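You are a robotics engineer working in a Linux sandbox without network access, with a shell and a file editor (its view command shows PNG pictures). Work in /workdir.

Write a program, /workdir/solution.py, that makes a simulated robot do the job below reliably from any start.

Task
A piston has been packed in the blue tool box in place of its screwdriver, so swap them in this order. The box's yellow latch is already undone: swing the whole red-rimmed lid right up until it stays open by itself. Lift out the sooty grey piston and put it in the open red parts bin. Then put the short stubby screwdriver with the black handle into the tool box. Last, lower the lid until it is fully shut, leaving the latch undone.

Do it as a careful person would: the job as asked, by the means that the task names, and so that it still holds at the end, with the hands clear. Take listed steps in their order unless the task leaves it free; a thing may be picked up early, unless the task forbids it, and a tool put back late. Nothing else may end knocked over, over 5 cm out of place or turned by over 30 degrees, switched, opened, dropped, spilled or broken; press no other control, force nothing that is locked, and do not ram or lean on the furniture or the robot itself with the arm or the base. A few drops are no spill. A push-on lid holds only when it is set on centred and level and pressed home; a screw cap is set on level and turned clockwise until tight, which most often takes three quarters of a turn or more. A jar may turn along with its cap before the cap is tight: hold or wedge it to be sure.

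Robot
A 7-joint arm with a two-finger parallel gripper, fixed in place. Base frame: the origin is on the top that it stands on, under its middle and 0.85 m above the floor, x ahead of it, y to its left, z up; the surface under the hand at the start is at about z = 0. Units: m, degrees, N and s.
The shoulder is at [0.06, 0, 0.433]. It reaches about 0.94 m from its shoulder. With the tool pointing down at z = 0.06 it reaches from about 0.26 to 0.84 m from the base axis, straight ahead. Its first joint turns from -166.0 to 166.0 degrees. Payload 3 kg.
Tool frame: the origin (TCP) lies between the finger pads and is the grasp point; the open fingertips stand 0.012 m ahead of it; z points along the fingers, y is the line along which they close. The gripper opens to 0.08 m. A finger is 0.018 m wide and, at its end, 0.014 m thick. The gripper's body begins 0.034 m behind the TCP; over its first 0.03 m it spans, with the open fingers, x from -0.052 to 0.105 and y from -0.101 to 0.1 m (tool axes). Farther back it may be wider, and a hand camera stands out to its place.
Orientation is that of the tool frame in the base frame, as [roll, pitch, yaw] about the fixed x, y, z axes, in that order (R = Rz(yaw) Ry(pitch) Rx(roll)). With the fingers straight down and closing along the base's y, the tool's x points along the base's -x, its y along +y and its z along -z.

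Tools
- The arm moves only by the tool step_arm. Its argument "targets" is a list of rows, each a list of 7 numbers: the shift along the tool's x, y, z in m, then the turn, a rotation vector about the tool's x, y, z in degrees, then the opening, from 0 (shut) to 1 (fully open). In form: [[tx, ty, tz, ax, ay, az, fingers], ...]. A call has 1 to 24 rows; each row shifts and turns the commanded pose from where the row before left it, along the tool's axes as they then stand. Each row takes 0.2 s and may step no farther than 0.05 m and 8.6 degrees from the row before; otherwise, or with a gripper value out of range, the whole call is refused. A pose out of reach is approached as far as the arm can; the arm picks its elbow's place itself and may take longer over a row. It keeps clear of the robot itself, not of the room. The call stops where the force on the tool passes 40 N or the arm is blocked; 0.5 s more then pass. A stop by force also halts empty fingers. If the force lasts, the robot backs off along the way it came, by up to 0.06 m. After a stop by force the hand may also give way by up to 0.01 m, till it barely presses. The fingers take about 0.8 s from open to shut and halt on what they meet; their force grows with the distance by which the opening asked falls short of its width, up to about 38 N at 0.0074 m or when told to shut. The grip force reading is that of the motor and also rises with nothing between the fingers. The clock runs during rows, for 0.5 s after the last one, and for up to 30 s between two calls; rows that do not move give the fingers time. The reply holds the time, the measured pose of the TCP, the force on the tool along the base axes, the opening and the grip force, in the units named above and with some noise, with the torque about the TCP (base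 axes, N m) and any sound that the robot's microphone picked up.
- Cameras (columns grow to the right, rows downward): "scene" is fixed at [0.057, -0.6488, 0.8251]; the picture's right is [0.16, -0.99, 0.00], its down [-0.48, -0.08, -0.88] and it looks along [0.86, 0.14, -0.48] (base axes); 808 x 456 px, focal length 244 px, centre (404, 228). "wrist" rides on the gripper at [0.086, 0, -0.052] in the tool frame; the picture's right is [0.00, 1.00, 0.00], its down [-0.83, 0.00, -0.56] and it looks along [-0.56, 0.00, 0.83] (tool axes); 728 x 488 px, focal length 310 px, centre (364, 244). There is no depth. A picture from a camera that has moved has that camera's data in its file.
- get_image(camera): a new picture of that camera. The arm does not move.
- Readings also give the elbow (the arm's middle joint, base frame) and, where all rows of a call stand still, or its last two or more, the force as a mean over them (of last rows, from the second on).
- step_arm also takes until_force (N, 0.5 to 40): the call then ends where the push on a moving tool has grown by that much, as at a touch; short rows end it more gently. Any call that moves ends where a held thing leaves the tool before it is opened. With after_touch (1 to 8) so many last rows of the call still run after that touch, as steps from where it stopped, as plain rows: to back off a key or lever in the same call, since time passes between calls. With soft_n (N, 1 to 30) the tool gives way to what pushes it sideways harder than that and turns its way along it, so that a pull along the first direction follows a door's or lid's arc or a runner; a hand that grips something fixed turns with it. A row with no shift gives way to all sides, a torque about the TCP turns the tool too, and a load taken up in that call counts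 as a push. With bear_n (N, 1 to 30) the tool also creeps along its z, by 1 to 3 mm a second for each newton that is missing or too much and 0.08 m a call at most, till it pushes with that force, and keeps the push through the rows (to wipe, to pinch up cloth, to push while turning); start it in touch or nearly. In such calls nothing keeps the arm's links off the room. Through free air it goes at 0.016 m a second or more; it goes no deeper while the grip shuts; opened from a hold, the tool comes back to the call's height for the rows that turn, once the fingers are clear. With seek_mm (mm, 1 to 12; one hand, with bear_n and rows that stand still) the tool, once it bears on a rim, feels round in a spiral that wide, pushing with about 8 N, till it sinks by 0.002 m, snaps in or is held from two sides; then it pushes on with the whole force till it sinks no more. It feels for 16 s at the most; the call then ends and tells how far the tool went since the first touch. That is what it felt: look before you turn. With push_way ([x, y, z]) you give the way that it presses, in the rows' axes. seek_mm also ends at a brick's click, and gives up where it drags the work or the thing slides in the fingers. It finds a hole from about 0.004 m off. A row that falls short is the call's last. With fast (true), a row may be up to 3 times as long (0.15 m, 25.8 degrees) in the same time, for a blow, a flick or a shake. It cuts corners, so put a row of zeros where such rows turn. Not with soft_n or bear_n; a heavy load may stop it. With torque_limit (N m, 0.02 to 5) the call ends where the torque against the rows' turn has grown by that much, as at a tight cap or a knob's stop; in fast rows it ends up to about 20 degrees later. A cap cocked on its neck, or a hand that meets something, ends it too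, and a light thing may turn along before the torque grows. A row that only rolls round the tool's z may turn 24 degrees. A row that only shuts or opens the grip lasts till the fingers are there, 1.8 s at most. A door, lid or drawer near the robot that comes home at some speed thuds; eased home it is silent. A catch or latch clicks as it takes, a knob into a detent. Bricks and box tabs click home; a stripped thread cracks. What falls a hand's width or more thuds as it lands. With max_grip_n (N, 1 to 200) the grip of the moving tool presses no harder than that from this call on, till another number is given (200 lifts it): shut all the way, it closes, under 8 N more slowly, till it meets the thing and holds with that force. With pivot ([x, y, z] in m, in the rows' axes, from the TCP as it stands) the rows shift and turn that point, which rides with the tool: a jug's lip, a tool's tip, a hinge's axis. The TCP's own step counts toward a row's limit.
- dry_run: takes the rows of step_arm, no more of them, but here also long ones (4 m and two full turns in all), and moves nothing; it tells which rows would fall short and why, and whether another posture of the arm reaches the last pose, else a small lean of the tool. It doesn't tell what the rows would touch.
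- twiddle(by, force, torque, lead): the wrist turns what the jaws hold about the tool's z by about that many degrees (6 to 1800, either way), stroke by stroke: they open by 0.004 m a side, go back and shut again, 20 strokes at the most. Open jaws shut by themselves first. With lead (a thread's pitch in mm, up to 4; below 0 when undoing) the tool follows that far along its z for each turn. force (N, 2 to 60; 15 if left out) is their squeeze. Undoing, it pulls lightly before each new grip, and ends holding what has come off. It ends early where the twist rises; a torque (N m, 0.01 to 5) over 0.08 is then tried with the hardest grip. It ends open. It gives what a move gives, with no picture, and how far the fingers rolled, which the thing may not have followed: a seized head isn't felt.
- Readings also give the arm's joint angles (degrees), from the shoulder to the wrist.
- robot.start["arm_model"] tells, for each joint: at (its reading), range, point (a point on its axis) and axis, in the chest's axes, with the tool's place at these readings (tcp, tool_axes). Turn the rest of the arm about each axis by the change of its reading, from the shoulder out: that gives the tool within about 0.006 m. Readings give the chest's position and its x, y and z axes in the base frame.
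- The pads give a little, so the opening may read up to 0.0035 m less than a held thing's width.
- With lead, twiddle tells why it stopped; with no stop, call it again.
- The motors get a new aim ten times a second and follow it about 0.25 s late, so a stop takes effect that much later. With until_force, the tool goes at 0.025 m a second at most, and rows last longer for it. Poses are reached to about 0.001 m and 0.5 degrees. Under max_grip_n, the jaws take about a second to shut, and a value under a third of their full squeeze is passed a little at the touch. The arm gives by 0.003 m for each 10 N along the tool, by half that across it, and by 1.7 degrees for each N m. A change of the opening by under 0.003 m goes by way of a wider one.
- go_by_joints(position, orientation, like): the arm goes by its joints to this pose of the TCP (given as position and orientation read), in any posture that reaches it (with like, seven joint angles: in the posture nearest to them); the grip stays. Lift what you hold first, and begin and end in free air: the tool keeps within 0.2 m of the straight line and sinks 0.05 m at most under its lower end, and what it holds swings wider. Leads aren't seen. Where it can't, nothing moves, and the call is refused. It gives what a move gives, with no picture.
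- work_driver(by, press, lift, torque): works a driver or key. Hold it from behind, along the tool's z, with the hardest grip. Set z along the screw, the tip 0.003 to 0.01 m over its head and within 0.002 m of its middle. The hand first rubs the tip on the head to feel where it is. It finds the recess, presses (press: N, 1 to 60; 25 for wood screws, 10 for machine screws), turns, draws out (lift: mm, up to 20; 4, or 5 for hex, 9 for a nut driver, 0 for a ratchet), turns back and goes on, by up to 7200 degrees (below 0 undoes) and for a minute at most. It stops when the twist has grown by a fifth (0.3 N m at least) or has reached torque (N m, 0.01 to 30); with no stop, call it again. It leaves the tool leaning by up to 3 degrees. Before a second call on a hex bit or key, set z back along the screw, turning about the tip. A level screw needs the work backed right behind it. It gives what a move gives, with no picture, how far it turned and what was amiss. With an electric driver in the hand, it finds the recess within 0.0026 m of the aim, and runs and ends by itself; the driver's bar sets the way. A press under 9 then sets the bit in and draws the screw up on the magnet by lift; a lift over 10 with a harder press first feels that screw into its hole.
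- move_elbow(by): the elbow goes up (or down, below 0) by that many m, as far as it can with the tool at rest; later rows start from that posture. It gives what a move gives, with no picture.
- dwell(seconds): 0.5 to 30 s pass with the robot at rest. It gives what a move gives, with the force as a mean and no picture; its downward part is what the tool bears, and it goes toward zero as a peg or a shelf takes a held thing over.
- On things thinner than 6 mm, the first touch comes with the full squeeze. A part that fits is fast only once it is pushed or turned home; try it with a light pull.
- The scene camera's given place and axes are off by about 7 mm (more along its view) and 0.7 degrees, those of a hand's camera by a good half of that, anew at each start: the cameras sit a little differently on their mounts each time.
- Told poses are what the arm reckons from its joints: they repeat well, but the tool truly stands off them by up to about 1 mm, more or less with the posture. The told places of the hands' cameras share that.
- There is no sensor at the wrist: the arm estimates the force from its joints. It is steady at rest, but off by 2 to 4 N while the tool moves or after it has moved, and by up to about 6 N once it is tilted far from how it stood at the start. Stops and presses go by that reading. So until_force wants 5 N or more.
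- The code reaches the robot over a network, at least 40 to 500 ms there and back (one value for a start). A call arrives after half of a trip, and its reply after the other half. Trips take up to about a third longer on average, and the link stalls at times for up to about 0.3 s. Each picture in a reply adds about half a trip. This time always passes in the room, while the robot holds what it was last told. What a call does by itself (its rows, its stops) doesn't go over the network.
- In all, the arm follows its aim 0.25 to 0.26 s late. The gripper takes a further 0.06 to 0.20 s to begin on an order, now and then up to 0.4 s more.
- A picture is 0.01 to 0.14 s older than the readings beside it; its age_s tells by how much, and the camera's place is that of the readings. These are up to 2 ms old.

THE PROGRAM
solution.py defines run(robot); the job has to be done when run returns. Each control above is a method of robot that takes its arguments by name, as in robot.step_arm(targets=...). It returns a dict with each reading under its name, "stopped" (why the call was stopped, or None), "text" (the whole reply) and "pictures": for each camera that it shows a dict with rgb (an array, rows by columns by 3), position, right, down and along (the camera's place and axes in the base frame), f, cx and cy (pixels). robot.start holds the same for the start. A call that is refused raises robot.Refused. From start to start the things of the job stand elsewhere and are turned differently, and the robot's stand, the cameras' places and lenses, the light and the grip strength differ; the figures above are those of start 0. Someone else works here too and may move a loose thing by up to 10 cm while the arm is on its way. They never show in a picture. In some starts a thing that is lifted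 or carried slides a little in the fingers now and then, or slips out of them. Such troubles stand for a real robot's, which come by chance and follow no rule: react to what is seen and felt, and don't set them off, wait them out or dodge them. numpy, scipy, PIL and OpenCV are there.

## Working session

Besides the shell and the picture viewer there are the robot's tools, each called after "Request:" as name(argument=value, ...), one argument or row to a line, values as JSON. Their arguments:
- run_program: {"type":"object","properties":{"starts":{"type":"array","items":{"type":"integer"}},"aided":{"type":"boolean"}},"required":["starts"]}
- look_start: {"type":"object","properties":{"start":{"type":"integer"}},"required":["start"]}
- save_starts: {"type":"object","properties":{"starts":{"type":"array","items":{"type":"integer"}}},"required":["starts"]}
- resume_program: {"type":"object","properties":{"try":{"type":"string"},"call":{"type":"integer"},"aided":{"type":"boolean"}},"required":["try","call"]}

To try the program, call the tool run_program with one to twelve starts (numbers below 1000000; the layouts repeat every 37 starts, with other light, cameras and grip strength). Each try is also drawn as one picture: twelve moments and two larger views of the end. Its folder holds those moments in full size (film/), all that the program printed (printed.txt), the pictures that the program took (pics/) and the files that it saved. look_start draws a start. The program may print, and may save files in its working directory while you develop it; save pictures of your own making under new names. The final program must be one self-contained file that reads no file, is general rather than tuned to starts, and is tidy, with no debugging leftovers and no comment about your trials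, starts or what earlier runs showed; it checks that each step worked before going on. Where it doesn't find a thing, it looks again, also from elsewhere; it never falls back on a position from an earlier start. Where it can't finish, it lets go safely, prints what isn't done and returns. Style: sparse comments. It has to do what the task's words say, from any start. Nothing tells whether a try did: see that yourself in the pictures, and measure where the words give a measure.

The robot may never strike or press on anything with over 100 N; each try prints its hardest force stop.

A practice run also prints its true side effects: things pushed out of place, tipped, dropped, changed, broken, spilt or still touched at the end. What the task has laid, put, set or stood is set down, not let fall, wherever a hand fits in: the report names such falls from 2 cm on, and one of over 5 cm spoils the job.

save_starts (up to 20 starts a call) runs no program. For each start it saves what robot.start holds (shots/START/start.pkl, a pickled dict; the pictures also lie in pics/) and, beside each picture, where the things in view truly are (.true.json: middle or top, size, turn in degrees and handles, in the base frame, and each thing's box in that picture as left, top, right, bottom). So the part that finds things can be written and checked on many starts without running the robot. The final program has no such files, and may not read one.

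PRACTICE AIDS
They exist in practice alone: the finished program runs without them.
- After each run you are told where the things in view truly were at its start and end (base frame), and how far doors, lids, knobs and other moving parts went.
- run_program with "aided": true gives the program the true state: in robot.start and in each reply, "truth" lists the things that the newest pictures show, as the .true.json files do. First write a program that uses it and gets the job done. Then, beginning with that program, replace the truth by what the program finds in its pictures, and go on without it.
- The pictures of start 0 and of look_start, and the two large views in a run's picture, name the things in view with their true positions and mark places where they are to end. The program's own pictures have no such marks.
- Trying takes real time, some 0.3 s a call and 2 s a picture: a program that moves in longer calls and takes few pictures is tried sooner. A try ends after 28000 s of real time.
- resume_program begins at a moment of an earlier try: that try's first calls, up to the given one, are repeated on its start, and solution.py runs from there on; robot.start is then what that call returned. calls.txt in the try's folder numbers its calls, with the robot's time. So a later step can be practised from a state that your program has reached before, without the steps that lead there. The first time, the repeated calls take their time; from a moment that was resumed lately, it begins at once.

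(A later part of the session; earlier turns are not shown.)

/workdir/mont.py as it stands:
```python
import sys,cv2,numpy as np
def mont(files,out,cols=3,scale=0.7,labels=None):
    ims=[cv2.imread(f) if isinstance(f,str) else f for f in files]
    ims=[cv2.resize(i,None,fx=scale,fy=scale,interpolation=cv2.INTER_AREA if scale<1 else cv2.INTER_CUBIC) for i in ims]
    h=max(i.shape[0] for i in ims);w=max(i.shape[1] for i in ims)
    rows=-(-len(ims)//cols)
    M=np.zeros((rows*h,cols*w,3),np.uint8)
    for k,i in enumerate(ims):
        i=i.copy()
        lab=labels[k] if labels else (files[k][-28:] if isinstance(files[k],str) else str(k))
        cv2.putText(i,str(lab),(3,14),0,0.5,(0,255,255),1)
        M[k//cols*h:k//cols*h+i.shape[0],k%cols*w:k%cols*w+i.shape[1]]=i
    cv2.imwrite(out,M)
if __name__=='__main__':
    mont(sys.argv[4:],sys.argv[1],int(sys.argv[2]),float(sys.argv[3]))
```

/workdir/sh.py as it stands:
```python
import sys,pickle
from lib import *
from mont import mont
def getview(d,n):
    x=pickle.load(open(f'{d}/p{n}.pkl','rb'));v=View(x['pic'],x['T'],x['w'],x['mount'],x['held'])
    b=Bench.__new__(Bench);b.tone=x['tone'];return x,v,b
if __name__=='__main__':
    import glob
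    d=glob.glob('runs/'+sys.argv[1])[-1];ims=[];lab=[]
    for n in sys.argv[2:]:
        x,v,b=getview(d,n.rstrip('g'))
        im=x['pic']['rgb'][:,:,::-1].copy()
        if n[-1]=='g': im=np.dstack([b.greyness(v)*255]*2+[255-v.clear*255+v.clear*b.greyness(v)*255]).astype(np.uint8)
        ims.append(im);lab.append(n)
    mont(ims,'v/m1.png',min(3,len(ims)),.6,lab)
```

Request:
run_program(
  starts=[148,160,112,115,116,117,118,121,127,129,144,147],
)

```text
start 148: the program ran to its end; ended at 462 s after 174 calls; force stops 0; side effects: none; picture: runs/026_start148/film.png
truly, at the start (base frame, m): tool box lid middle [0.45, 0.004, 0.096], turned to -0.0 degrees (shut 0.0, open 100.0); parts bin top [0.749, 0.263, 0.004], turned -87.0 degrees; stubby screwdriver middle [0.865, 0.122, 0.017], turned 158.0 degrees; degreaser bottle middle [0.17, 0.3, 0.112], turned 20.0 degrees; measuring jug middle [0.37, 0.3, 0.073], turned 20.0 degrees; bottom right small-parts cabinet drawer middle [0.096, 0.545, 0.449], slid to 0.0 (shut 0.0, open 0.125); lid middle [0.49, 0.51, 0.216], turned 10.0 degrees; third right small-parts cabinet drawer middle [0.096, 0.545, 0.522], slid to 0.0 (shut 0.0, open 0.125); kitchen scale tare button middle [0.305, 0.404, 0.019], slid to -0.0 (shut 0.0, open 0.002); new spark plug middle [0.18, 0.16, 0.044], turned 0.0 degrees; new air filter middle [0.35, 0.15, 0.027], turned 4.0 degrees; spark plug stand middle [0.18, 0.16, 0.011], turned 0.0 degrees; ultrasonic bath plug middle [0.15, 0.618, 0.16], turned 0.0 degrees; motor oil bottle middle [0.49, 0.51, 0.112], turned 10.0 degrees; kitchen scale middle [0.25, 0.49, 0.009], turned 0.0 degrees; third third small-parts cabinet drawer middle [-0.001, 0.545, 0.522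], slid to 0.0 (shut 0.0, open 0.125)
truly, at the end (base frame, m): tool box lid middle [0.446, 0.002, 0.096], turned to -0.0 degrees (shut 0.0, open 100.0); sooty piston middle [0.705, 0.303, 0.028], turned 173.0 degrees; clear organiser cover middle [0.447, 0.002, 0.118], turned to -0.0 degrees (shut 0.0, open 85.0); left red clip middle [0.47, -0.067, 0.104], turned to -0.0 degrees (shut 0.0, open 80.0); yellow latch middle [0.425, -0.094, 0.102], turned to 79.2 degrees (shut 0.0, open 80.0); right red clip middle [0.52, -0.068, 0.104], turned to -0.0 degrees (shut 0.0, open 80.0); blue tool box middle [0.446, -0.001, 0.044], turned -1.0 degrees; new air filter middle [0.35, 0.15, 0.027], turned 4.0 degrees; open grease tin middle [0.49, 0.16, 0.018], turned 0.0 degrees; measuring jug middle [0.37, 0.3, 0.073], turned 20.0 degrees; new spark plug middle [0.18, 0.16, 0.044], turned 0.0 degrees; spark plug stand middle [0.18, 0.16, 0.011], turned 0.0 degrees
truly, parts that move: tool box lid turns from 0 (shut) to 100 (open) degrees: -0 at the start, -0 to 100 on the way, -0 at the end; bottom right small-parts cabinet drawer slides from 0 (shut) to 125 (open) mm: 0 at the start, 0 to 0 on the way, 0 at the end; third right small-parts cabinet drawer slides from 0 (shut) to 125 (open) mm: 0 at the start, 0 to 0 on the way, 0 at the end; kitchen scale tare button slides from 0 (shut) to 2 (open) mm: -0 at the start, -0 to -0 on the way, -0 at the end; third third small-parts cabinet drawer slides from 0 (shut) to 125 (open) mm: 0 at the start, 0 to 0 on the way, 0 at the end; clear organiser cover turns from 0 (shut) to 85 (open) degrees: -0 at the start, -0 to 0.4 on the way, -0 at the end; left red clip turns from 0 (shut) to 80 (open) degrees: -0 at the start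, -0 to -0 on the way, -0 at the end; right red clip turns from 0 (shut) to 80 (open) degrees: -0 at the start, -0 to -0 on the way, -0 at the end

start 160: the program ran to its end; ended at 395 s after 151 calls; force stops 0; side effects: none; picture: runs/026_start160/film.png
truly, at the start (base frame, m): tool box lid middle [0.55, 0.004, 0.096], turned to -0.0 degrees (shut 0.0, open 100.0); stubby screwdriver middle [0.891, -0.061, 0.017], turned 141.0 degrees; yellow latch middle [0.529, -0.093, 0.102], turned to 79.8 degrees (shut 0.0, open 80.0); left red clip middle [0.574, -0.066, 0.104], turned to -0.0 degrees (shut 0.0, open 80.0); clear organiser cover middle [0.551, 0.004, 0.118], turned to -0.0 degrees (shut 0.0, open 85.0); right red clip middle [0.624, -0.066, 0.104], turned to -0.0 degrees (shut 0.0, open 80.0)
truly, at the end (base frame, m): tool box lid middle [0.551, 0.001, 0.096], turned to -0.0 degrees (shut 0.0, open 100.0); sooty piston middle [0.87, 0.124, 0.028], turned 7.0 degrees; parts bin top [0.847, 0.137, 0.004], turned 93.0 degrees; clear organiser cover middle [0.553, 0.001, 0.118], turned to -0.0 degrees (shut 0.0, open 85.0); left red clip middle [0.574, -0.069, 0.104], turned to -0.0 degrees (shut 0.0, open 80.0); yellow latch middle [0.529, -0.095, 0.102], turned to 79.1 degrees (shut 0.0, open 80.0); right red clip middle [0.624, -0.069, 0.104], turned to -0.0 degrees (shut 0.0, open 80.0); blue tool box middle [0.551, -0.003, 0.044], turned -1.0 degrees; open grease tin middle [0.59, 0.16, 0.018], turned 0.0 degrees; new air filter middle [0.45, 0.15, 0.027], turned 4.0 degrees; measuring jug middle [0.47, 0.3, 0.073], turned 20.0 degrees; new spark plug middle [0.28, 0.16, 0.044], turned 0.0 degrees; parts bin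 middle [0.847, 0.137, 0.063], turned 93.0 degrees; spark plug stand middle [0.28, 0.16, 0.011], turned 0.0 degrees
truly, parts that move: tool box lid turns from 0 (shut) to 100 (open) degrees: -0 at the start, -0 to 100 on the way, -0 at the end; yellow latch turns from 0 (shut) to 80 (open) degrees: 79.8 at the start, 76.9 to 79.9 on the way, 79.1 at the end; left red clip turns from 0 (shut) to 80 (open) degrees: -0 at the start, -0 to -0 on the way, -0 at the end; clear organiser cover turns from 0 (shut) to 85 (open) degrees: -0 at the start, -0 to 0.4 on the way, -0 at the end; right red clip turns from 0 (shut) to 80 (open) degrees: -0 at the start, -0 to -0 on the way, -0 at the end; kitchen scale tare button slides from 0 (shut) to 2 (open) mm: -0 at the start, -0 to -0 on the way, -0 at the end; degreaser bottle trigger turns from 0 (shut) to 20 (open) degrees: -0 at the start, -0 to -0 on the way, -0 at the end

start 112: the program ran to its end; ended at 386 s after 165 calls; force stops 0; side effects: none; picture: runs/026_start112/film.png
truly, at the start (base frame, m): tool box lid middle [0.55, 0.004, 0.096], turned to -0.0 degrees (shut 0.0, open 100.0); parts bin top [0.815, 0.221, 0.004], turned -73.0 degrees; stubby screwdriver middle [0.814, -0.039, 0.017], turned -97.0 degrees; bottom right small-parts cabinet drawer middle [0.196, 0.545, 0.449], slid to 0.0 (shut 0.0, open 0.125); third right small-parts cabinet drawer middle [0.196, 0.545, 0.522], slid to 0.0 (shut 0.0, open 0.125); degreaser bottle trigger middle [0.241, 0.29, 0.18], turned to -0.0 degrees (shut 0.0, open 20.0); second right small-parts cabinet drawer middle [0.196, 0.545, 0.595], slid to 0.0 (shut 0.0, open 0.125); bottom third small-parts cabinet drawer middle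 [0.099, 0.545, 0.449], slid to 0.0 (shut 0.0, open 0.125); third third small-parts cabinet drawer middle [0.099, 0.545, 0.522], slid to 0.0 (shut 0.0, open 0.125); second third small-parts cabinet drawer middle [0.099, 0.545, 0.595], slid to 0.0 (shut 0.0, open 0.125); degreaser bottle middle [0.27, 0.3, 0.112], turned 20.0 degrees; top third small-parts cabinet drawer middle [0.099, 0.545, 0.668], slid to 0.0 (shut 0.0, open 0.125); bath lid middle [0.03, 0.452, 0.196], turned 0.0 degrees; measuring jug middle [0.47, 0.3, 0.073], turned 20.0 degrees; second second small-parts cabinet drawer middle [0.002, 0.545, 0.595], slid to 0.0 (shut 0.0, open 0.125); lid middle [0.59, 0.51, 0.216], turned 10.0 degrees
truly, at the end (base frame, m): tool box lid middle [0.547, 0.002, 0.096], turned to -0.0 degrees (shut 0.0, open 100.0); clear organiser cover middle [0.549, 0.002, 0.118], turned to -0.0 degrees (shut 0.0, open 85.0); left red clip middle [0.571, -0.068, 0.104], turned to -0.0 degrees (shut 0.0, open 80.0); yellow latch middle [0.526, -0.095, 0.102], turned to 78.6 degrees (shut 0.0, open 80.0); right red clip middle [0.621, -0.068, 0.104], turned to -0.0 degrees (shut 0.0, open 80.0); blue tool box middle [0.547, -0.002, 0.044], turned 0.0 degrees; new air filter middle [0.45, 0.15, 0.027], turned 4.0 degrees; open grease tin middle [0.59, 0.16, 0.018], turned 0.0 degrees; measuring jug middle [0.47, 0.3, 0.073], turned 20.0 degrees; new spark plug middle [0.28, 0.16, 0.044], turned 0.0 degrees; spark plug stand middle [0.28, 0.16, 0.011], turned 0.0 degrees
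truly, parts that move: tool box lid turns from 0 (shut) to 100 (open) degrees: -0 at the start, -0 to 100 on the way, -0 at the end; bottom right small-parts cabinet drawer slides from 0 (shut) to 125 (open) mm: 0 at the start, 0 to 0 on the way, 0 at the end; third right small-parts cabinet drawer slides from 0 (shut) to 125 (open) mm: 0 at the start, 0 to 0 on the way, 0 at the end; degreaser bottle trigger turns from 0 (shut) to 20 (open) degrees: -0 at the start, -0 to -0 on the way, -0 at the end; second right small-parts cabinet drawer slides from 0 (shut) to 125 (open) mm: 0 at the start, 0 to 0 on the way, 0 at the end; bottom third small-parts cabinet drawer slides from 0 (shut) to 125 (open) mm: 0 at the start, 0 to 0 on the way, 0 at the end; third third small-parts cabinet drawer slides from 0 (shut) to 125 (open) mm: 0 at the start, 0 to 0 on the way, 0 at the end; second third small-parts cabinet drawer slides from 0 (shut) to 125 (open) mm: 0 at the start, 0 to 0 on the way, 0 at the end

start 115: the program ran to its end; ended at 586 s after 212 calls; force stops 0; side effects: piston was dropped, not set down; sooty piston was let fall 17 cm into its place; picture: runs/026_start115/film.png
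truly, at the start (base frame, m): tool box lid middle [0.55, 0.004, 0.096], turned to -0.0 degrees (shut 0.0, open 100.0); stubby screwdriver middle [0.869, -0.099, 0.017], turned 150.0 degrees; degreaser bottle trigger middle [0.241, 0.29, 0.18], turned to -0.0 degrees (shut 0.0, open 20.0); lid middle [0.59, 0.51, 0.216], turned 10.0 degrees; measuring jug middle [0.47, 0.3, 0.073], turned 20.0 degrees; degreaser bottle middle [0.27, 0.3, 0.112], turned 20.0 degrees; bottom right small-parts cabinet drawer middle [0.196, 0.545, 0.449], slid to 0.0 (shut 0.0, open 0.125); third right small-parts cabinet drawer middle [0.196, 0.545, 0.522], slid to 0.0 (shut 0.0, open 0.125); motor oil bottle middle [0.59, 0.51, 0.112], turned 10.0 degrees; kitchen scale tare button middle [0.405, 0.404, 0.019], slid to -0.0 (shut 0.0, open 0.002); new air filter middle [0.45, 0.15, 0.027], turned 4.0 degrees; clear organiser cover middle [0.551, 0.004, 0.118], turned to -0.0 degrees (shut 0.0, open 85.0); second right small-parts cabinet drawer middle [0.196, 0.545, 0.595], slid to 0.0 (shut 0.0, open 0.125); new spark plug middle [0.28, 0.16, 0.044], turned 0.0 degrees; open grease tin middle [0.59, 0.16, 0.018], turned 0.0 degrees; kitchen scale middle [0.35, 0.49, 0.009], turned 0.0 degrees
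truly, at the end (base frame, m): tool box lid middle [0.55, 0.007, 0.096], turned to -0.0 degrees (shut 0.0, open 100.0); clear organiser cover middle [0.551, 0.007, 0.118], turned to -0.0 degrees (shut 0.0, open 85.0); left red clip middle [0.574, -0.062, 0.104], turned to -0.0 degrees (shut 0.0, open 80.0); yellow latch middle [0.529, -0.089, 0.102], turned to 79.7 degrees (shut 0.0, open 80.0); right red clip middle [0.624, -0.063, 0.104], turned to -0.0 degrees (shut 0.0, open 80.0); blue tool box middle [0.55, 0.004, 0.044], turned 0.0 degrees; open grease tin middle [0.59, 0.16, 0.018], turned 0.0 degrees; new air filter middle [0.45, 0.15, 0.027], turned 4.0 degrees; parts bin middle [0.82, 0.119, 0.063], turned -158.0 degrees; measuring jug middle [0.47, 0.3, 0.073], turned 20.0 degrees; new spark plug middle [0.28, 0.16, 0.044], turned 0.0 degrees; spark plug stand middle [0.28, 0.16, 0.011], turned 0.0 degrees
truly, parts that move: tool box lid turns from 0 (shut) to 100 (open) degrees: -0 at the start, -0 to 100 on the way, -0 at the end; degreaser bottle trigger turns from 0 (shut) to 20 (open) degrees: -0 at the start, -0 to -0 on the way, -0 at the end; bottom right small-parts cabinet drawer slides from 0 (shut) to 125 (open) mm: 0 at the start, 0 to 0 on the way, 0 at the end; third right small-parts cabinet drawer slides from 0 (shut) to 125 (open) mm: 0 at the start, 0 to 0 on the way, 0 at the end; kitchen scale tare button slides from 0 (shut) to 2 (open) mm: -0 at the start, -0 to -0 on the way, -0 at the end; clear organiser cover turns from 0 (shut) to 85 (open) degrees: -0 at the start, -0 to 0.4 on the way, -0 at the end; second right small-parts cabinet drawer slides from 0 (shut) to 125 (open) mm: 0 at the start, 0 to 0 on the way, 0 at the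 end; left red clip turns from 0 (shut) to 80 (open) degrees: -0 at the start, -0 to -0 on the way, -0 at the end

start 116: the program ran to its end; ended at 243 s after 101 calls; force stops 0; side effects: none; picture: runs/026_start116/film.png
truly, at the start (base frame, m): tool box lid middle [0.45, 0.004, 0.096], turned to -0.0 degrees (shut 0.0, open 100.0); parts bin top [0.753, 0.176, 0.004], turned -93.0 degrees; stubby screwdriver middle [0.884, 0.018, 0.017], turned 45.0 degrees; clear organiser cover middle [0.451, 0.004, 0.118], turned to -0.0 degrees (shut 0.0, open 85.0); left red clip middle [0.474, -0.066, 0.104], turned to -0.0 degrees (shut 0.0, open 80.0); right red clip middle [0.524, -0.066, 0.104], turned to -0.0 degrees (shut 0.0, open 80.0); yellow latch middle [0.429, -0.093, 0.102], turned to 79.8 degrees (shut 0.0, open 80.0); blue tool box middle [0.45, 0.0, 0.044], turned 0.0 degrees; open grease tin middle [0.49, 0.16, 0.018], turned 0.0 degrees; new air filter middle [0.35, 0.15, 0.027], turned 4.0 degrees; measuring jug middle [0.37, 0.3, 0.073], turned 20.0 degrees
truly, at the end (base frame, m): tool box lid middle [0.455, 0.009, 0.096], turned to -0.0 degrees (shut 0.0, open 100.0); sooty piston middle [0.737, 0.225, 0.028], turned -169.0 degrees; clear organiser cover middle [0.456, 0.009, 0.118], turned to -0.0 degrees (shut 0.0, open 85.0); left red clip middle [0.479, -0.06, 0.104], turned to -0.0 degrees (shut 0.0, open 80.0); yellow latch middle [0.434, -0.087, 0.102], turned to 79.6 degrees (shut 0.0, open 80.0); right red clip middle [0.529, -0.06, 0.104], turned to -0.0 degrees (shut 0.0, open 80.0); blue tool box middle [0.455, 0.006, 0.044], turned 0.0 degrees; open grease tin middle [0.49, 0.16, 0.018], turned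 0.0 degrees; new air filter middle [0.35, 0.15, 0.027], turned 4.0 degrees; measuring jug middle [0.37, 0.3, 0.073], turned 20.0 degrees; new spark plug middle [0.18, 0.16, 0.044], turned 0.0 degrees; spark plug stand middle [0.18, 0.16, 0.011], turned 0.0 degrees; parts bin middle [0.753, 0.176, 0.063], turned -93.0 degrees
truly, parts that move: tool box lid turns from 0 (shut) to 100 (open) degrees: -0 at the start, -0 to 100 on the way, -0 at the end; clear organiser cover turns from 0 (shut) to 85 (open) degrees: -0 at the start, -0 to 0.4 on the way, -0 at the end; left red clip turns from 0 (shut) to 80 (open) degrees: -0 at the start, -0 to -0 on the way, -0 at the end; right red clip turns from 0 (shut) to 80 (open) degrees: -0 at the start, -0 to -0 on the way, -0 at the end; yellow latch turns from 0 (shut) to 80 (open) degrees: 79.8 at the start, 78.6 to 80 on the way, 79.6 at the end; degreaser bottle trigger turns from 0 (shut) to 20 (open) degrees: -0 at the start, -0 to -0 on the way, -0 at the end; kitchen scale tare button slides from 0 (shut) to 2 (open) mm: -0 at the start, -0 to -0 on the way, -0 at the end

start 117: the program ran to its end; ended at 318 s after 130 calls; force stops 0; side effects: none; picture: runs/026_start117/film.png
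truly, at the start (base frame, m): tool box lid middle [0.45, 0.004, 0.096], turned to -0.0 degrees (shut 0.0, open 100.0); parts bin top [0.682, 0.171, 0.004], turned -85.0 degrees; stubby screwdriver middle [0.826, 0.036, 0.017], turned 169.0 degrees; measuring jug middle [0.37, 0.3, 0.073], turned 20.0 degrees; degreaser bottle middle [0.17, 0.3, 0.112], turned 20.0 degrees; lid middle [0.49, 0.51, 0.216], turned 10.0 degrees; clear organiser cover middle [0.451, 0.004, 0.118], turned to -0.0 degrees (shut 0.0, open 85.0); new air filter middle [0.35, 0.15, 0.027], turned 4.0 degrees; bottom right small-parts cabinet drawer middle [0.096, 0.545, 0.449], slid to 0.0 (shut 0.0, open 0.125); new spark plug middle [0.18, 0.16, 0.044], turned 0.0 degrees; third right small-parts cabinet drawer middle [0.096, 0.545, 0.522], slid to 0.0 (shut 0.0, open 0.125); open grease tin middle [0.49, 0.16, 0.018], turned 0.0 degrees; spark plug stand middle [0.18, 0.16, 0.011], turned 0.0 degrees; kitchen scale tare button middle [0.305, 0.404, 0.019], slid to -0.0 (shut 0.0, open 0.002); second right small-parts cabinet drawer middle [0.096, 0.545, 0.595], slid to 0.0 (shut 0.0, open 0.125); left red clip middle [0.474, -0.066, 0.104], turned to -0.0 degrees (shut 0.0, open 80.0)
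truly, at the end (base frame, m): tool box lid middle [0.45, 0.009, 0.096], turned to -0.0 degrees (shut 0.0, open 100.0); clear organiser cover middle [0.451, 0.009, 0.118], turned to -0.0 degrees (shut 0.0, open 85.0); left red clip middle [0.474, -0.061, 0.104], turned to -0.0 degrees (shut 0.0, open 80.0); yellow latch middle [0.429, -0.088, 0.102], turned to 79.7 degrees (shut 0.0, open 80.0); right red clip middle [0.524, -0.061, 0.104], turned to -0.0 degrees (shut 0.0, open 80.0); blue tool box middle [0.45, 0.005, 0.044], turned 0.0 degrees; open grease tin middle [0.49, 0.16, 0.018], turned 0.0 degrees; new air filter middle [0.35, 0.15, 0.027], turned 4.0 degrees; parts bin middle [0.682, 0.172, 0.063], turned -85.0 degrees; measuring jug middle [0.37, 0.3, 0.073], turned 20.0 degrees; new spark plug middle [0.18, 0.16, 0.044], turned 0.0 degrees; spark plug stand middle [0.18, 0.16, 0.011], turned 0.0 degrees
truly, parts that move: tool box lid turns from 0 (shut) to 100 (open) degrees: -0 at the start, -0 to 100 on the way, -0 at the end; clear organiser cover turns from 0 (shut) to 85 (open) degrees: -0 at the start, -0 to 0.4 on the way, -0 at the end; bottom right small-parts cabinet drawer slides from 0 (shut) to 125 (open) mm: 0 at the start, 0 to 0 on the way, 0 at the end; third right small-parts cabinet drawer slides from 0 (shut) to 125 (open) mm: 0 at the start, 0 to 0 on the way, 0 at the end; kitchen scale tare button slides from 0 (shut) to 2 (open) mm: -0 at the start, -0 to -0 on the way, -0 at the end; second right small-parts cabinet drawer slides from 0 (shut) to 125 (open) mm: 0 at the start, 0 to 0 on the way, 0 at the end; left red clip turns from 0 (shut) to 80 (open) degrees: -0 at the start, -0 to -0 on the way, -0 at the end; right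 red clip turns from 0 (shut) to 80 (open) degrees: -0 at the start, -0 to -0 on the way, -0 at the end

start 118: the program ran to its end; ended at 235 s after 91 calls; force stops 0; side effects: none; picture: runs/026_start118/film.png
truly, at the start (base frame, m): tool box lid middle [0.55, 0.004, 0.096], turned to -0.0 degrees (shut 0.0, open 100.0); stubby screwdriver middle [0.785, -0.015, 0.017], turned -93.0 degrees; degreaser bottle trigger middle [0.241, 0.29, 0.18], turned to -0.0 degrees (shut 0.0, open 20.0); bottom right small-parts cabinet drawer middle [0.196, 0.545, 0.449], slid to 0.0 (shut 0.0, open 0.125); third right small-parts cabinet drawer middle [0.196, 0.545, 0.522], slid to 0.0 (shut 0.0, open 0.125); second right small-parts cabinet drawer middle [0.196, 0.545, 0.595], slid to 0.0 (shut 0.0, open 0.125); lid middle [0.59, 0.51, 0.216], turned 10.0 degrees; degreaser bottle middle [0.27, 0.3, 0.112], turned 20.0 degrees; measuring jug middle [0.47, 0.3, 0.073], turned 20.0 degrees; top right small-parts cabinet drawer middle [0.196, 0.545, 0.668], slid to 0.0 (shut 0.0, open 0.125); bottom third small-parts cabinet drawer middle [0.099, 0.545, 0.449], slid to 0.0 (shut 0.0, open 0.125); third third small-parts cabinet drawer middle [0.099, 0.545, 0.522], slid to 0.0 (shut 0.0, open 0.125); second third small-parts cabinet drawer middle [0.099, 0.545, 0.595], slid to 0.0 (shut 0.0, open 0.125); new air filter middle [0.45, 0.15, 0.027], turned 4.0 degrees; new spark plug middle [0.28, 0.16, 0.044], turned 0.0 degrees
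truly, at the end (base frame, m): tool box lid middle [0.548, -0.001, 0.096], turned to -0.0 degrees (shut 0.0, open 100.0); clear organiser cover middle [0.55, -0.001, 0.118], turned to -0.0 degrees (shut 0.0, open 85.0); left red clip middle [0.572, -0.07, 0.104], turned to -0.0 degrees (shut 0.0, open 80.0); yellow latch middle [0.527, -0.097, 0.102], turned to 79.0 degrees (shut 0.0, open 80.0); right red clip middle [0.622, -0.071, 0.104], turned to -0.0 degrees (shut 0.0, open 80.0); blue tool box middle [0.548, -0.004, 0.044], turned 0.0 degrees; new air filter middle [0.45, 0.15, 0.027], turned 4.0 degrees; open grease tin middle [0.59, 0.16, 0.018], turned 0.0 degrees; measuring jug middle [0.47, 0.3, 0.073], turned 20.0 degrees; new spark plug middle [0.28, 0.16, 0.044], turned 0.0 degrees; spark plug stand middle [0.28, 0.16, 0.011], turned 0.0 degrees; parts bin middle [0.849, 0.173, 0.063], turned -4.0 degrees
truly, parts that move: tool box lid turns from 0 (shut) to 100 (open) degrees: -0 at the start, -0 to 100 on the way, -0 at the end; degreaser bottle trigger turns from 0 (shut) to 20 (open) degrees: -0 at the start, -0 to -0 on the way, -0 at the end; bottom right small-parts cabinet drawer slides from 0 (shut) to 125 (open) mm: 0 at the start, 0 to 0 on the way, 0 at the end; third right small-parts cabinet drawer slides from 0 (shut) to 125 (open) mm: 0 at the start, 0 to 0 on the way, 0 at the end; second right small-parts cabinet drawer slides from 0 (shut) to 125 (open) mm: 0 at the start, 0 to 0 on the way, 0 at the end; top right small-parts cabinet drawer slides from 0 (shut) to 125 (open) mm: 0 at the start, 0 to 0 on the way, 0 at the end; bottom third small-parts cabinet drawer slides from 0 (shut) to 125 (open) mm: 0 at the start, 0 to 0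 on the way, 0 at the end; third third small-parts cabinet drawer slides from 0 (shut) to 125 (open) mm: 0 at the start, 0 to 0 on the way, 0 at the end

start 121: the program ran to its end; ended at 303 s after 124 calls; force stops 0; side effects: none; picture: runs/026_start121/film.png
truly, at the start (base frame, m): tool box lid middle [0.45, 0.004, 0.096], turned to -0.0 degrees (shut 0.0, open 100.0); parts bin top [0.705, 0.219, 0.004], turned -118.0 degrees; stubby screwdriver middle [0.869, -0.001, 0.017], turned 110.0 degrees; clear organiser cover middle [0.451, 0.004, 0.118], turned to -0.0 degrees (shut 0.0, open 85.0); measuring jug middle [0.37, 0.3, 0.073], turned 20.0 degrees; new air filter middle [0.35, 0.15, 0.027], turned 4.0 degrees; left red clip middle [0.474, -0.066, 0.104], turned to -0.0 degrees (shut 0.0, open 80.0); open grease tin middle [0.49, 0.16, 0.018], turned 0.0 degrees; lid middle [0.49, 0.51, 0.216], turned 10.0 degrees; degreaser bottle middle [0.17, 0.3, 0.112], turned 20.0 degrees; yellow latch middle [0.429, -0.093, 0.102], turned to 79.8 degrees (shut 0.0, open 80.0); right red clip middle [0.524, -0.066, 0.104], turned to -0.0 degrees (shut 0.0, open 80.0); blue tool box middle [0.45, 0.0, 0.044], turned 0.0 degrees; kitchen scale tare button middle [0.305, 0.404, 0.019], slid to -0.0 (shut 0.0, open 0.002)
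truly, at the end (base frame, m): tool box lid middle [0.453, 0.001, 0.096], turned to -0.0 degrees (shut 0.0, open 100.0); sooty piston middle [0.702, 0.271, 0.028], turned 161.0 degrees; clear organiser cover middle [0.455, 0.001, 0.118], turned to -0.0 degrees (shut 0.0, open 85.0); left red clip middle [0.477, -0.069, 0.104], turned to -0.0 degrees (shut 0.0, open 80.0); yellow latch middle [0.432, -0.095, 0.102], turned to 79.5 degrees (shut 0.0, open 80.0); right red clip middle [0.527, -0.069, 0.104], turned to -0.0 degrees (shut 0.0, open 80.0); blue tool box middle [0.453, -0.003, 0.044], turned -1.0 degrees; open grease tin middle [0.49, 0.16, 0.018], turned 0.0 degrees; new air filter middle [0.35, 0.15, 0.027], turned 4.0 degrees; measuring jug middle [0.37, 0.3, 0.073], turned 20.0 degrees; new spark plug middle [0.18, 0.16, 0.044], turned 0.0 degrees; parts bin middle [0.705, 0.219, 0.063], turned -118.0 degrees; spark plug stand middle [0.18, 0.16, 0.011], turned 0.0 degrees
truly, parts that move: tool box lid turns from 0 (shut) to 100 (open) degrees: -0 at the start, -0 to 100 on the way, -0 at the end; clear organiser cover turns from 0 (shut) to 85 (open) degrees: -0 at the start, -0 to 0.4 on the way, -0 at the end; left red clip turns from 0 (shut) to 80 (open) degrees: -0 at the start, -0 to -0 on the way, -0 at the end; yellow latch turns from 0 (shut) to 80 (open) degrees: 79.8 at the start, 77.5 to 80 on the way, 79.5 at the end; right red clip turns from 0 (shut) to 80 (open) degrees: -0 at the start, -0 to -0 on the way, -0 at the end; kitchen scale tare button slides from 0 (shut) to 2 (open) mm: -0 at the start, -0 to -0 on the way, -0 at the end

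start 127: the program ran to its end; ended at 269 s after 113 calls; force stops 0; side effects: none; picture: runs/026_start127/film.png
truly, at the start (base frame, m): tool box lid middle [0.55, 0.004, 0.096], turned to -0.0 degrees (shut 0.0, open 100.0); parts bin top [0.72, 0.27, 0.004], turned 0.0 degrees; stubby screwdriver middle [0.854, 0.089, 0.017], turned -96.0 degrees; clear organiser cover middle [0.551, 0.004, 0.118], turned to -0.0 degrees (shut 0.0, open 85.0); left red clip middle [0.574, -0.066, 0.104], turned to -0.0 degrees (shut 0.0, open 80.0); right red clip middle [0.624, -0.066, 0.104], turned to -0.0 degrees (shut 0.0, open 80.0); yellow latch middle [0.529, -0.093, 0.102], turned to 79.8 degrees (shut 0.0, open 80.0); blue tool box middle [0.55, 0.0, 0.044], turned 0.0 degrees; new air filter middle [0.45, 0.15, 0.027], turned 4.0 degrees; open grease tin middle [0.59, 0.16, 0.018], turned 0.0 degrees
truly, at the end (base frame, m): tool box lid middle [0.552, 0.008, 0.096], turned to -0.0 degrees (shut 0.0, open 100.0); sooty piston middle [0.675, 0.246, 0.028], turned -95.0 degrees; parts bin top [0.72, 0.27, 0.004], turned 0.0 degrees; clear organiser cover middle [0.553, 0.008, 0.118], turned to -0.0 degrees (shut 0.0, open 85.0); left red clip middle [0.575, -0.062, 0.104], turned to -0.0 degrees (shut 0.0, open 80.0); yellow latch middle [0.53, -0.089, 0.102], turned to 79.9 degrees (shut 0.0, open 80.0); right red clip middle [0.625, -0.062, 0.104], turned to -0.0 degrees (shut 0.0, open 80.0); blue tool box middle [0.551, 0.004, 0.044], turned 0.0 degrees; open grease tin middle [0.59, 0.16, 0.018], turned 0.0 degrees; new air filter middle [0.45, 0.15, 0.027], turned 4.0 degrees; measuring jug middle [0.47, 0.3, 0.073], turned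 20.0 degrees; new spark plug middle [0.28, 0.16, 0.044], turned 0.0 degrees; parts bin middle [0.72, 0.27, 0.063], turned 0.0 degrees; spark plug stand middle [0.28, 0.16, 0.011], turned 0.0 degrees
truly, parts that move: tool box lid turns from 0 (shut) to 100 (open) degrees: -0 at the start, -0 to 100 on the way, -0 at the end; clear organiser cover turns from 0 (shut) to 85 (open) degrees: -0 at the start, -0 to 0.4 on the way, -0 at the end; left red clip turns from 0 (shut) to 80 (open) degrees: -0 at the start, -0 to -0 on the way, -0 at the end; right red clip turns from 0 (shut) to 80 (open) degrees: -0 at the start, -0 to -0 on the way, -0 at the end; yellow latch turns from 0 (shut) to 80 (open) degrees: 79.8 at the start, 79.4 to 80 on the way, 79.9 at the end; degreaser bottle trigger turns from 0 (shut) to 20 (open) degrees: -0 at the start, -0 to -0 on the way, -0 at the end

start 129: the program ran to its end; ended at 288 s after 121 calls; force stops 0; side effects: none; picture: runs/026_start129/film.png
truly, at the start (base frame, m): tool box lid middle [0.45, 0.004, 0.096], turned to -0.0 degrees (shut 0.0, open 100.0); parts bin top [0.659, 0.217, 0.004], turned -16.0 degrees; stubby screwdriver middle [0.88, 0.131, 0.017], turned 147.0 degrees; clear organiser cover middle [0.451, 0.004, 0.118], turned to -0.0 degrees (shut 0.0, open 85.0); measuring jug middle [0.37, 0.3, 0.073], turned 20.0 degrees; open grease tin middle [0.49, 0.16, 0.018], turned 0.0 degrees; lid middle [0.49, 0.51, 0.216], turned 10.0 degrees; parts bin middle [0.659, 0.217, 0.063], turned -16.0 degrees; right red clip middle [0.524, -0.066, 0.104], turned to -0.0 degrees (shut 0.0, open 80.0); left red clip middle [0.474, -0.066, 0.104], turned to -0.0 degrees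 (shut 0.0, open 80.0); new air filter middle [0.35, 0.15, 0.027], turned 4.0 degrees; lid middle [0.78, 0.41, 0.236], turned 10.0 degrees; blue tool box middle [0.45, 0.0, 0.044], turned 0.0 degrees; yellow latch middle [0.429, -0.093, 0.102], turned to 79.8 degrees (shut 0.0, open 80.0); motor oil bottle middle [0.49, 0.51, 0.112], turned 10.0 degrees; degreaser bottle middle [0.17, 0.3, 0.112], turned 20.0 degrees
truly, at the end (base frame, m): tool box lid middle [0.446, 0.003, 0.096], turned to -0.0 degrees (shut 0.0, open 100.0); sooty piston middle [0.608, 0.204, 0.028], turned -94.0 degrees; parts bin top [0.659, 0.217, 0.004], turned -16.0 degrees; clear organiser cover middle [0.448, 0.003, 0.118], turned to -0.0 degrees (shut 0.0, open 85.0); left red clip middle [0.47, -0.067, 0.104], turned to -0.0 degrees (shut 0.0, open 80.0); yellow latch middle [0.424, -0.094, 0.102], turned to 79.5 degrees (shut 0.0, open 80.0); right red clip middle [0.52, -0.068, 0.104], turned to -0.0 degrees (shut 0.0, open 80.0); blue tool box middle [0.446, -0.001, 0.044], turned -1.0 degrees; new air filter middle [0.35, 0.15, 0.027], turned 4.0 degrees; open grease tin middle [0.49, 0.16, 0.018], turned 0.0 degrees; measuring jug middle [0.37, 0.3, 0.073], turned 20.0 degrees; new spark plug middle [0.18, 0.16, 0.044], turned 0.0 degrees; parts bin middle [0.659, 0.217, 0.063], turned -16.0 degrees; spark plug stand middle [0.18, 0.16, 0.011], turned 0.0 degrees
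truly, parts that move: tool box lid turns from 0 (shut) to 100 (open) degrees: -0 at the start, -0 to 100 on the way, -0 at the end; clear organiser cover turns from 0 (shut) to 85 (open) degrees: -0 at the start, -0 to 0.4 on the way, -0 at the end; right red clip turns from 0 (shut) to 80 (open) degrees: -0 at the start, -0 to -0 on the way, -0 at the end; left red clip turns from 0 (shut) to 80 (open) degrees: -0 at the start, -0 to -0 on the way, -0 at the end; yellow latch turns from 0 (shut) to 80 (open) degrees: 79.8 at the start, 78.1 to 80 on the way, 79.5 at the end; kitchen scale tare button slides from 0 (shut) to 2 (open) mm: -0 at the start, -0 to -0 on the way, -0 at the end

start 144: the program ran to its end; ended at 266 s after 104 calls; force stops 0; side effects: none; picture: runs/026_start144/film.png
truly, at the start (base frame, m): tool box lid middle [0.45, 0.004, 0.096], turned to -0.0 degrees (shut 0.0, open 100.0); parts bin top [0.62, 0.27, 0.004], turned 0.0 degrees; stubby screwdriver middle [0.798, 0.223, 0.017], turned -158.0 degrees; yellow latch middle [0.429, -0.093, 0.102], turned to 79.8 degrees (shut 0.0, open 80.0); clear organiser cover middle [0.451, 0.004, 0.118], turned to -0.0 degrees (shut 0.0, open 85.0); left red clip middle [0.474, -0.066, 0.104], turned to -0.0 degrees (shut 0.0, open 80.0); right red clip middle [0.524, -0.066, 0.104], turned to -0.0 degrees (shut 0.0, open 80.0); blue tool box middle [0.45, 0.0, 0.044], turned 0.0 degrees
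truly, at the end (base frame, m): tool box lid middle [0.449, 0.009, 0.096], turned to -0.0 degrees (shut 0.0, open 100.0); sooty piston middle [0.575, 0.253, 0.028], turned -89.0 degrees; parts bin top [0.62, 0.27, 0.004], turned 0.0 degrees; clear organiser cover middle [0.45, 0.009, 0.118], turned to -0.0 degrees (shut 0.0, open 85.0); left red clip middle [0.473, -0.06, 0.104], turned to -0.0 degrees (shut 0.0, open 80.0); yellow latch middle [0.428, -0.087, 0.102], turned to 79.9 degrees (shut 0.0, open 80.0); right red clip middle [0.523, -0.061, 0.104], turned to 0.0 degrees (shut 0.0, open 80.0); blue tool box middle [0.449, 0.005, 0.044], turned 0.0 degrees; new air filter middle [0.35, 0.15, 0.027], turned 4.0 degrees; open grease tin middle [0.49, 0.16, 0.018], turned 0.0 degrees; measuring jug middle [0.37, 0.3, 0.073], turned 20.0 degrees; new spark plug middle [0.18, 0.16, 0.044], turned 0.0 degrees; parts bin middle [0.62, 0.27, 0.063], turned 0.0 degrees; spark plug stand middle [0.18, 0.16, 0.011], turned 0.0 degrees
truly, parts that move: tool box lid turns from 0 (shut) to 100 (open) degrees: -0 at the start, -0 to 100 on the way, -0 at the end; yellow latch turns from 0 (shut) to 80 (open) degrees: 79.8 at the start, 78.8 to 80 on the way, 79.9 at the end; clear organiser cover turns from 0 (shut) to 85 (open) degrees: -0 at the start, -0 to 0.4 on the way, -0 at the end; left red clip turns from 0 (shut) to 80 (open) degrees: -0 at the start, -0 to -0 on the way, -0 at the end; right red clip turns from 0 (shut) to 80 (open) degrees: -0 at the start, -0 to -0 on the way, 0 at the end; degreaser bottle trigger turns from 0 (shut) to 20 (open) degrees: -0 at the start, -0 to -0 on the way, -0 at the end

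start 147: the program ran to its end; ended at 275 s after 108 calls; force stops 0; side effects: none; picture: runs/026_start147/film.png
truly, at the start (base frame, m): tool box lid middle [0.55, 0.004, 0.096], turned to -0.0 degrees (shut 0.0, open 100.0); parts bin top [0.723, 0.264, 0.004], turned -179.0 degrees; stubby screwdriver middle [0.805, 0.087, 0.017], turned -1.0 degrees; clear organiser cover middle [0.551, 0.004, 0.118], turned to -0.0 degrees (shut 0.0, open 85.0); left red clip middle [0.574, -0.066, 0.104], turned to -0.0 degrees (shut 0.0, open 80.0); right red clip middle [0.624, -0.066, 0.104], turned to -0.0 degrees (shut 0.0, open 80.0); yellow latch middle [0.529, -0.093, 0.102], turned to 79.8 degrees (shut 0.0, open 80.0); blue tool box middle [0.55, 0.0, 0.044], turned 0.0 degrees; open grease tin middle [0.59, 0.16, 0.018], turned 0.0 degrees; new air filter middle [0.45, 0.15, 0.027], turned 4.0 degrees; measuring jug middle [0.47, 0.3, 0.073], turned 20.0 degrees; parts bin middle [0.723, 0.264, 0.063], turned -179.0 degrees
truly, at the end (base frame, m): tool box lid middle [0.551, 0.0, 0.096], turned to -0.0 degrees (shut 0.0, open 100.0); sooty piston middle [0.766, 0.285, 0.028], turned 97.0 degrees; clear organiser cover middle [0.553, 0.0, 0.118], turned to -0.0 degrees (shut 0.0, open 85.0); left red clip middle [0.575, -0.07, 0.104], turned to 0.0 degrees (shut 0.0, open 80.0); yellow latch middle [0.53, -0.097, 0.102], turned to 79.5 degrees (shut 0.0, open 80.0); right red clip middle [0.625, -0.07, 0.104], turned to 0.0 degrees (shut 0.0, open 80.0); blue tool box middle [0.551, -0.004, 0.044], turned -1.0 degrees; open grease tin middle [0.59, 0.16, 0.018], turned 0.0 degrees; new air filter middle [0.45, 0.15, 0.027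], turned 4.0 degrees; measuring jug middle [0.47, 0.3, 0.073], turned 20.0 degrees; new spark plug middle [0.28, 0.16, 0.044], turned 0.0 degrees; parts bin middle [0.723, 0.264, 0.063], turned -179.0 degrees; spark plug stand middle [0.28, 0.16, 0.011], turned 0.0 degrees
truly, parts that move: tool box lid turns from 0 (shut) to 100 (open) degrees: -0 at the start, -0 to 100 on the way, -0 at the end; clear organiser cover turns from 0 (shut) to 85 (open) degrees: -0 at the start, -0 to 0.4 on the way, -0 at the end; left red clip turns from 0 (shut) to 80 (open) degrees: -0 at the start, -0 to -0 on the way, 0 at the end; right red clip turns from 0 (shut) to 80 (open) degrees: -0 at the start, -0 to -0 on the way, 0 at the end; yellow latch turns from 0 (shut) to 80 (open) degrees: 79.8 at the start, 76.6 to 79.8 on the way, 79.5 at the end; kitchen scale tare button slides from 0 (shut) to 2 (open) mm: -0 at the start, -0 to -0 on the way, -0 at the end
```

```bash
cd /workdir; python sm.py 026
```

```text
026_start112 pick-p@11 w39.4 put.76(-2 0 -0.1) STOP@116:clock: 115.8 short(-1 5 21 F-0 -1 1) STOP@120:clock: 119.5 FEEL 0.0218 0.0209 pick-s@14 w34.4 STOP@155:clock: 154.6 SETBACK:a thing slipped out pick-s@17 w34.7 STOP@198:clock: 197.6 SETBACK:a thing slipped out pick-s@20 w35.0 STOP@243:clock: 242.9 SETBACK:a thing slipped out pick-s@23 w35.0 STOP@284:clock: 284.0 SETBACK:a thing slipped out pick-s@26 w34.7 put.71(0 -2 -0.1) STOP@346:clock: 346.1 
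026_start115 pick-p@11 w0.0 SETBACK:the fingers closed on pick-p@15(moved 11 81°) ELBOWFLIP pick-p@16(moved 10 81°) way60.0@16 ELBOWFLIP ELBOWFLIP pick-p@17 RAKE 9.2 -0.0700 0.0100 STOP@214:clock: 213.7 pick-p@20 w39.6 put.76(-0 0 0.1) pick-s@24 w5.0 SETBACK:a thing slipped out pick-s@29 w5.0 STOP@379:clock: 379.2 SETBACK:a thing slipped out pick-s@35 w5.0 ASIDE pick-s@47 w34.8 put.76(-3 1 -0.4) STOP@540:clock: 540.0 
026_start116 pick-p@11 w39.0 put.82(2 -0 -0.3) pick-s@14 w35.0 put.81(0 1 -0.3) 
026_start117 pick-p@13 w39.5 put.73(-0 -0 -0.4) pick-s@16 w35.0 STOP@205:clock: 205.4 SETBACK:a thing slipped out pick-s@20 w35.0 put.72(0 1 0.3) 
026_start118 pick-p@11 w39.5 put.74(1 -1 0.5) FEEL 0.0092 -0.0077 pick-s@14 w35.7 put.58(1 2 -0.1) way23.0@15 
026_start121 pick-p@11 w39.5 put.80(0 -1 -0.3) pick-s@14 w5.3 ASIDE pick-s@16 w35.0 put.64(0 -1 0.1) 
026_start127 pick-s@8 w35.9 ASIDE STOP@84:clock: 83.5 pick-p@13 w39.8 put.85(-0 -1 0.2) pick-s@16 w35.5 put.83(-0 1 0.3) 
026_start129 pick-s@10 w5.3 ASIDE pick-p@15 w39.2 put.73(2 -1 0.4) pick-s@18 w34.7 put.74(1 1 0.1) STOP@238:clock: 238.4 
026_start144 pick-p@11 w39.7 put.82(0 -1 0.4) pick-s@14 w35.0 put.57(-3 -2 0.1) 
026_start147 pick-s@8 w5.3 SETBACK:a thing slipped out pick-p@17 w39.4 put.77(-0 -0 0.7) pick-s@20 w35.7 put.79(0 1 0.1) STOP@231:clock: 231.4 short(0 -1 3 F-2 1 1) 
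026_start148 pick-p@11 w0.0 SETBACK:the fingers closed on pick-p@15 STOP@172:clock: 171.5 RAKE 15.0 -0.0900 -0.0400 STOP@173:clock: 173.1 ELBOWFLIP pick-p@18 w42.0 way33.6@18 put.75(2 -2 -0.2) pick-s@21 RAKE 3.0 -0.0600 -0.0400 pick-s@23 w5.3 ASIDE pick-s@25 w35.3 put.69(-0 -1 -0.1) 
026_start160 pick-p@11 w0.0 SETBACK:the fingers closed on pick-p@15 w40.0 put.77(2 -0 -0.2) FEEL 0.0096 -0.0079 pick-s@18 w5.0 ASIDE SETBACK:a thing slipped out pick-s@22 w35.8 ASIDE STOP@301:clock: 301.1 SETBACK:a thing slipped out pick-s@25(moved 2 7°) w35.0 put.83(0 1 -0.0) 
```

```bash
cd /workdir; grep -v "^chest\|grip_\|torque\|grey screw" runs/026_start115/log.txt | cut -c1-130 | sed -n '/look 15 /,/look 24 /p' | grep -v "^joint\|^elbow:\|^stopped\|^orient"; awk 'NR>=88 && NR<=108' runs/026_start115/calls.txt | cut -c1-140
```

```text
149 look 15 0.6502 -0.0716 0.2022 -175.8
149   grey piston 0.6117 -0.0230 0.0240 -89.7 0.80 | 0.6213 -0.0202 0.0275 -19.5 0.72 |
149 pick piston -0.0102 -0.0026 -0.0035 81.0 0.6117 -0.0230 0.0240 -89.7
149   search 6.1 0.0000 0.0000 0.8316 0.1448 0.0514 -149.8 5.0 -0.5286
149   search 1.3 0.0000 0.0000 0.7793 0.1302 0.0449 15.0 1.1 13.5
149   search 1.3 0.0000 0.0000 0.7774 0.1396 0.0452 14.3 2.2 13.8
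149   search 13.7 1.1 27.7 0.6029 -0.0208 0.0256 89.1 -0.0636 -7.7
149   search 12.1 1.1 47.3 0.5946 -0.0219 0.0253 88.5 -0.1170 -7.1
149   search 2.1 0.0000 0.0000 0.6790 -0.0299 0.0747 85.0 -16.6 -31.6
149   way 2.8 0.2500
176 ELBOWFLIP
176 look 16 0.6694 -0.0254 0.2093 85.1
176   grey piston 0.6215 -0.0196 0.0275 4.2 0.86 | 0.6262 -0.0153 0.0240 155.7 0.71 |
176 pick piston 0.0098 0.0034 0.0035 81.0 0.6215 -0.0196 0.0275 4.2
176   search 6.0 0.0000 0.0000 0.8315 0.1480 0.0511 -150.3 5.8 -0.4825
176   search 1.3 0.0000 0.0000 0.7788 0.1349 0.0453 16.2 2.9 13.7
176   search 1.5 0.0000 0.0000 0.7806 0.1436 0.0468 13.2 3.5 13.0
176   search 19.7 0.0000 -0.0000 0.6116 -0.0197 0.0454 72.8 -14.2 -25.3
176   search 16.6 0.0000 31.8 0.6042 -0.0162 0.0450 65.5 -9.1 -16.8
176   search 9.2 0.0000 -0.0000 0.6501 -0.0705 0.0648 6.8 1.2 6.5
176   way 60.0 0.2093
176 ELBOWFLIP
176 ELBOWFLIP
202 elbow -0.0000 -0.0783
202 look 17 0.6520 -0.0707 0.2033 6.7
202   grey piston 0.6215 -0.0194 0.0275 4.5 0.77 | 0.6273 -0.0211 0.0240 88.5 0.72 |
202 pick piston 0.0000 0.0003 0.0000 0.0000 0.6215 -0.0194 0.0275 4.5
212 lowered 0.0002 -0.0000 -0.0004 -0.2000 0.8000 1.4
212 RAKE 9.2 -0.0700 0.0100
214 STOP clock: 213.7
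position: [0.6507, -0.0712, 0.0606]
wrist_force: [-0.1, 1.4, 1.1]
222   way 2.0 0.3040
225 look 18 0.6815 -0.0087 0.3049 6.7
225   grey piston 0.5414 -0.0101 0.0275 -33.3 0.92 | 0.5423 -0.0141 0.0240 140.7 0.75 | 0.8823 0.0467 0.0275 33.3 0.31 |
225   way 3.0 0.3040
228 look 19 0.6020 -0.0003 0.3045 6.7
228   grey piston 0.5411 -0.0100 0.0275 0.9000 0.97 | 0.5400 -0.0084 0.0240 123.3 0.71 |
228   search 6.1 0.0000 0.0000 0.8314 0.1483 0.0517 -157.7 12.9 0.0922
228   search 1.3 0.0000 -0.0000 0.7832 0.1236 0.0454 17.7 0.1627 12.6
228   search 1.3 0.0000 0.0000 0.7817 0.1247 0.0453 15.0 0.7710 13.0
228   search 0.4453 0.0000 9.2 0.5417 -0.0100 0.0365 89.6 -0.0405 5.5
228   way 2.4 0.3040
246 elbow 9.2 9.3
246 look 20 0.5433 -0.0103 0.1743 89.6
246   grey piston 0.5418 -0.0094 0.0275 4.2 0.90 | 0.5403 -0.0103 0.0240 89.7 0.81 |
246 pick piston 0.0008 0.0006 0.0000 0.0000 0.5418 -0.0094 0.0275 4.2
256 lowered -0.0001 0.0007 -0.0006 0.0000 0.2000 0.4000
258 gripped 0.0396 0.0004 0.0000 0.0096 0.0053 0.0000 -1.0000 0.5000 1.0 2.7
260   search 5.7 0.0000 0.0000 0.8309 0.1445 0.0513 -151.7 6.8 -0.1264
260   search 1.2 0.0000 0.0000 0.7797 0.1315 0.0452 14.7 1.9 13.4
260   search 1.7 0.0000 10.8 0.7735 0.1548 0.0470 27.4 -0.3604 13.7
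260   way 2.6 0.2250
274 elbow 0.0000 4.3
275 elbow 0.0000 0.4484
282 elbow 0.0000 -1.2
282 look 21 0.7842 0.1309 0.1827 15.0
282 put 0.7637 -0.0003 0.0002 0.0000 0.0533
290 lowered 0.0000 -0.0008 -0.0003 -0.3000 1.4 -0.2000
293   way 2.3 0.3040
300 look 22 0.7748 0.1908 0.3033 89.7
300   grey piston 0.7485 0.1780 0.0275 0.9000 0.94 | 0.7470 0.1825 0.0240 104.7 0.72 | 0.4611 0.1608 0.0235 -4.5 0.44 |
300   way 3.0 0.3040
303 look 23 0.7484 0.2391 0.3040 89.5
303   grey piston 0.7487 0.1770 0.0275 18.3 0.93 | 0.7466 0.1816 0.0240 -71.7 0.69 | 0.7801 0.2495 0.0200 -135.3 0.36 |
303   search 7.6 0.0000 0.0000 0.8867 -0.1098 0.0226 147.6 -7.4 -25.1
303   search 8.6 0.0000 0.0000 0.8864 -0.1157 0.0222 164.4 -1.6 -26.2
303   search 1.7 0.0000 0.0000 0.8490 -0.0866 0.0194 142.7 4.8 -9.0
303   way 2.3 0.3040
317 elbow 0.0000 1.0
317 look 24 0.8462 -0.0882 0.1569 142.7
88 291.1 s step_arm
89 293.1 s step_arm
90 295.2 s step_arm
91 296.3 s step_arm
92 299.6 s step_arm
93 299.9 s get_image
94 302.6 s step_arm
95 302.8 s get_image
96 315.9 s step_arm
97 317.3 s go_by_joints
98 317.5 s get_image
99 319.9 s step_arm
100 325.3 s step_arm
101 328.0 s step_arm
102 329.5 s step_arm
103 331.5 s step_arm
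104 333.0 s step_arm
105 335.9 s step_arm
106 339.4 s step_arm
107 340.7 s go_by_joints
108 340.9 s get_image
```

```bash
cd /workdir && python sh.py 026_start115 15 16 20 21 22 23
```

```text
(no output)
```

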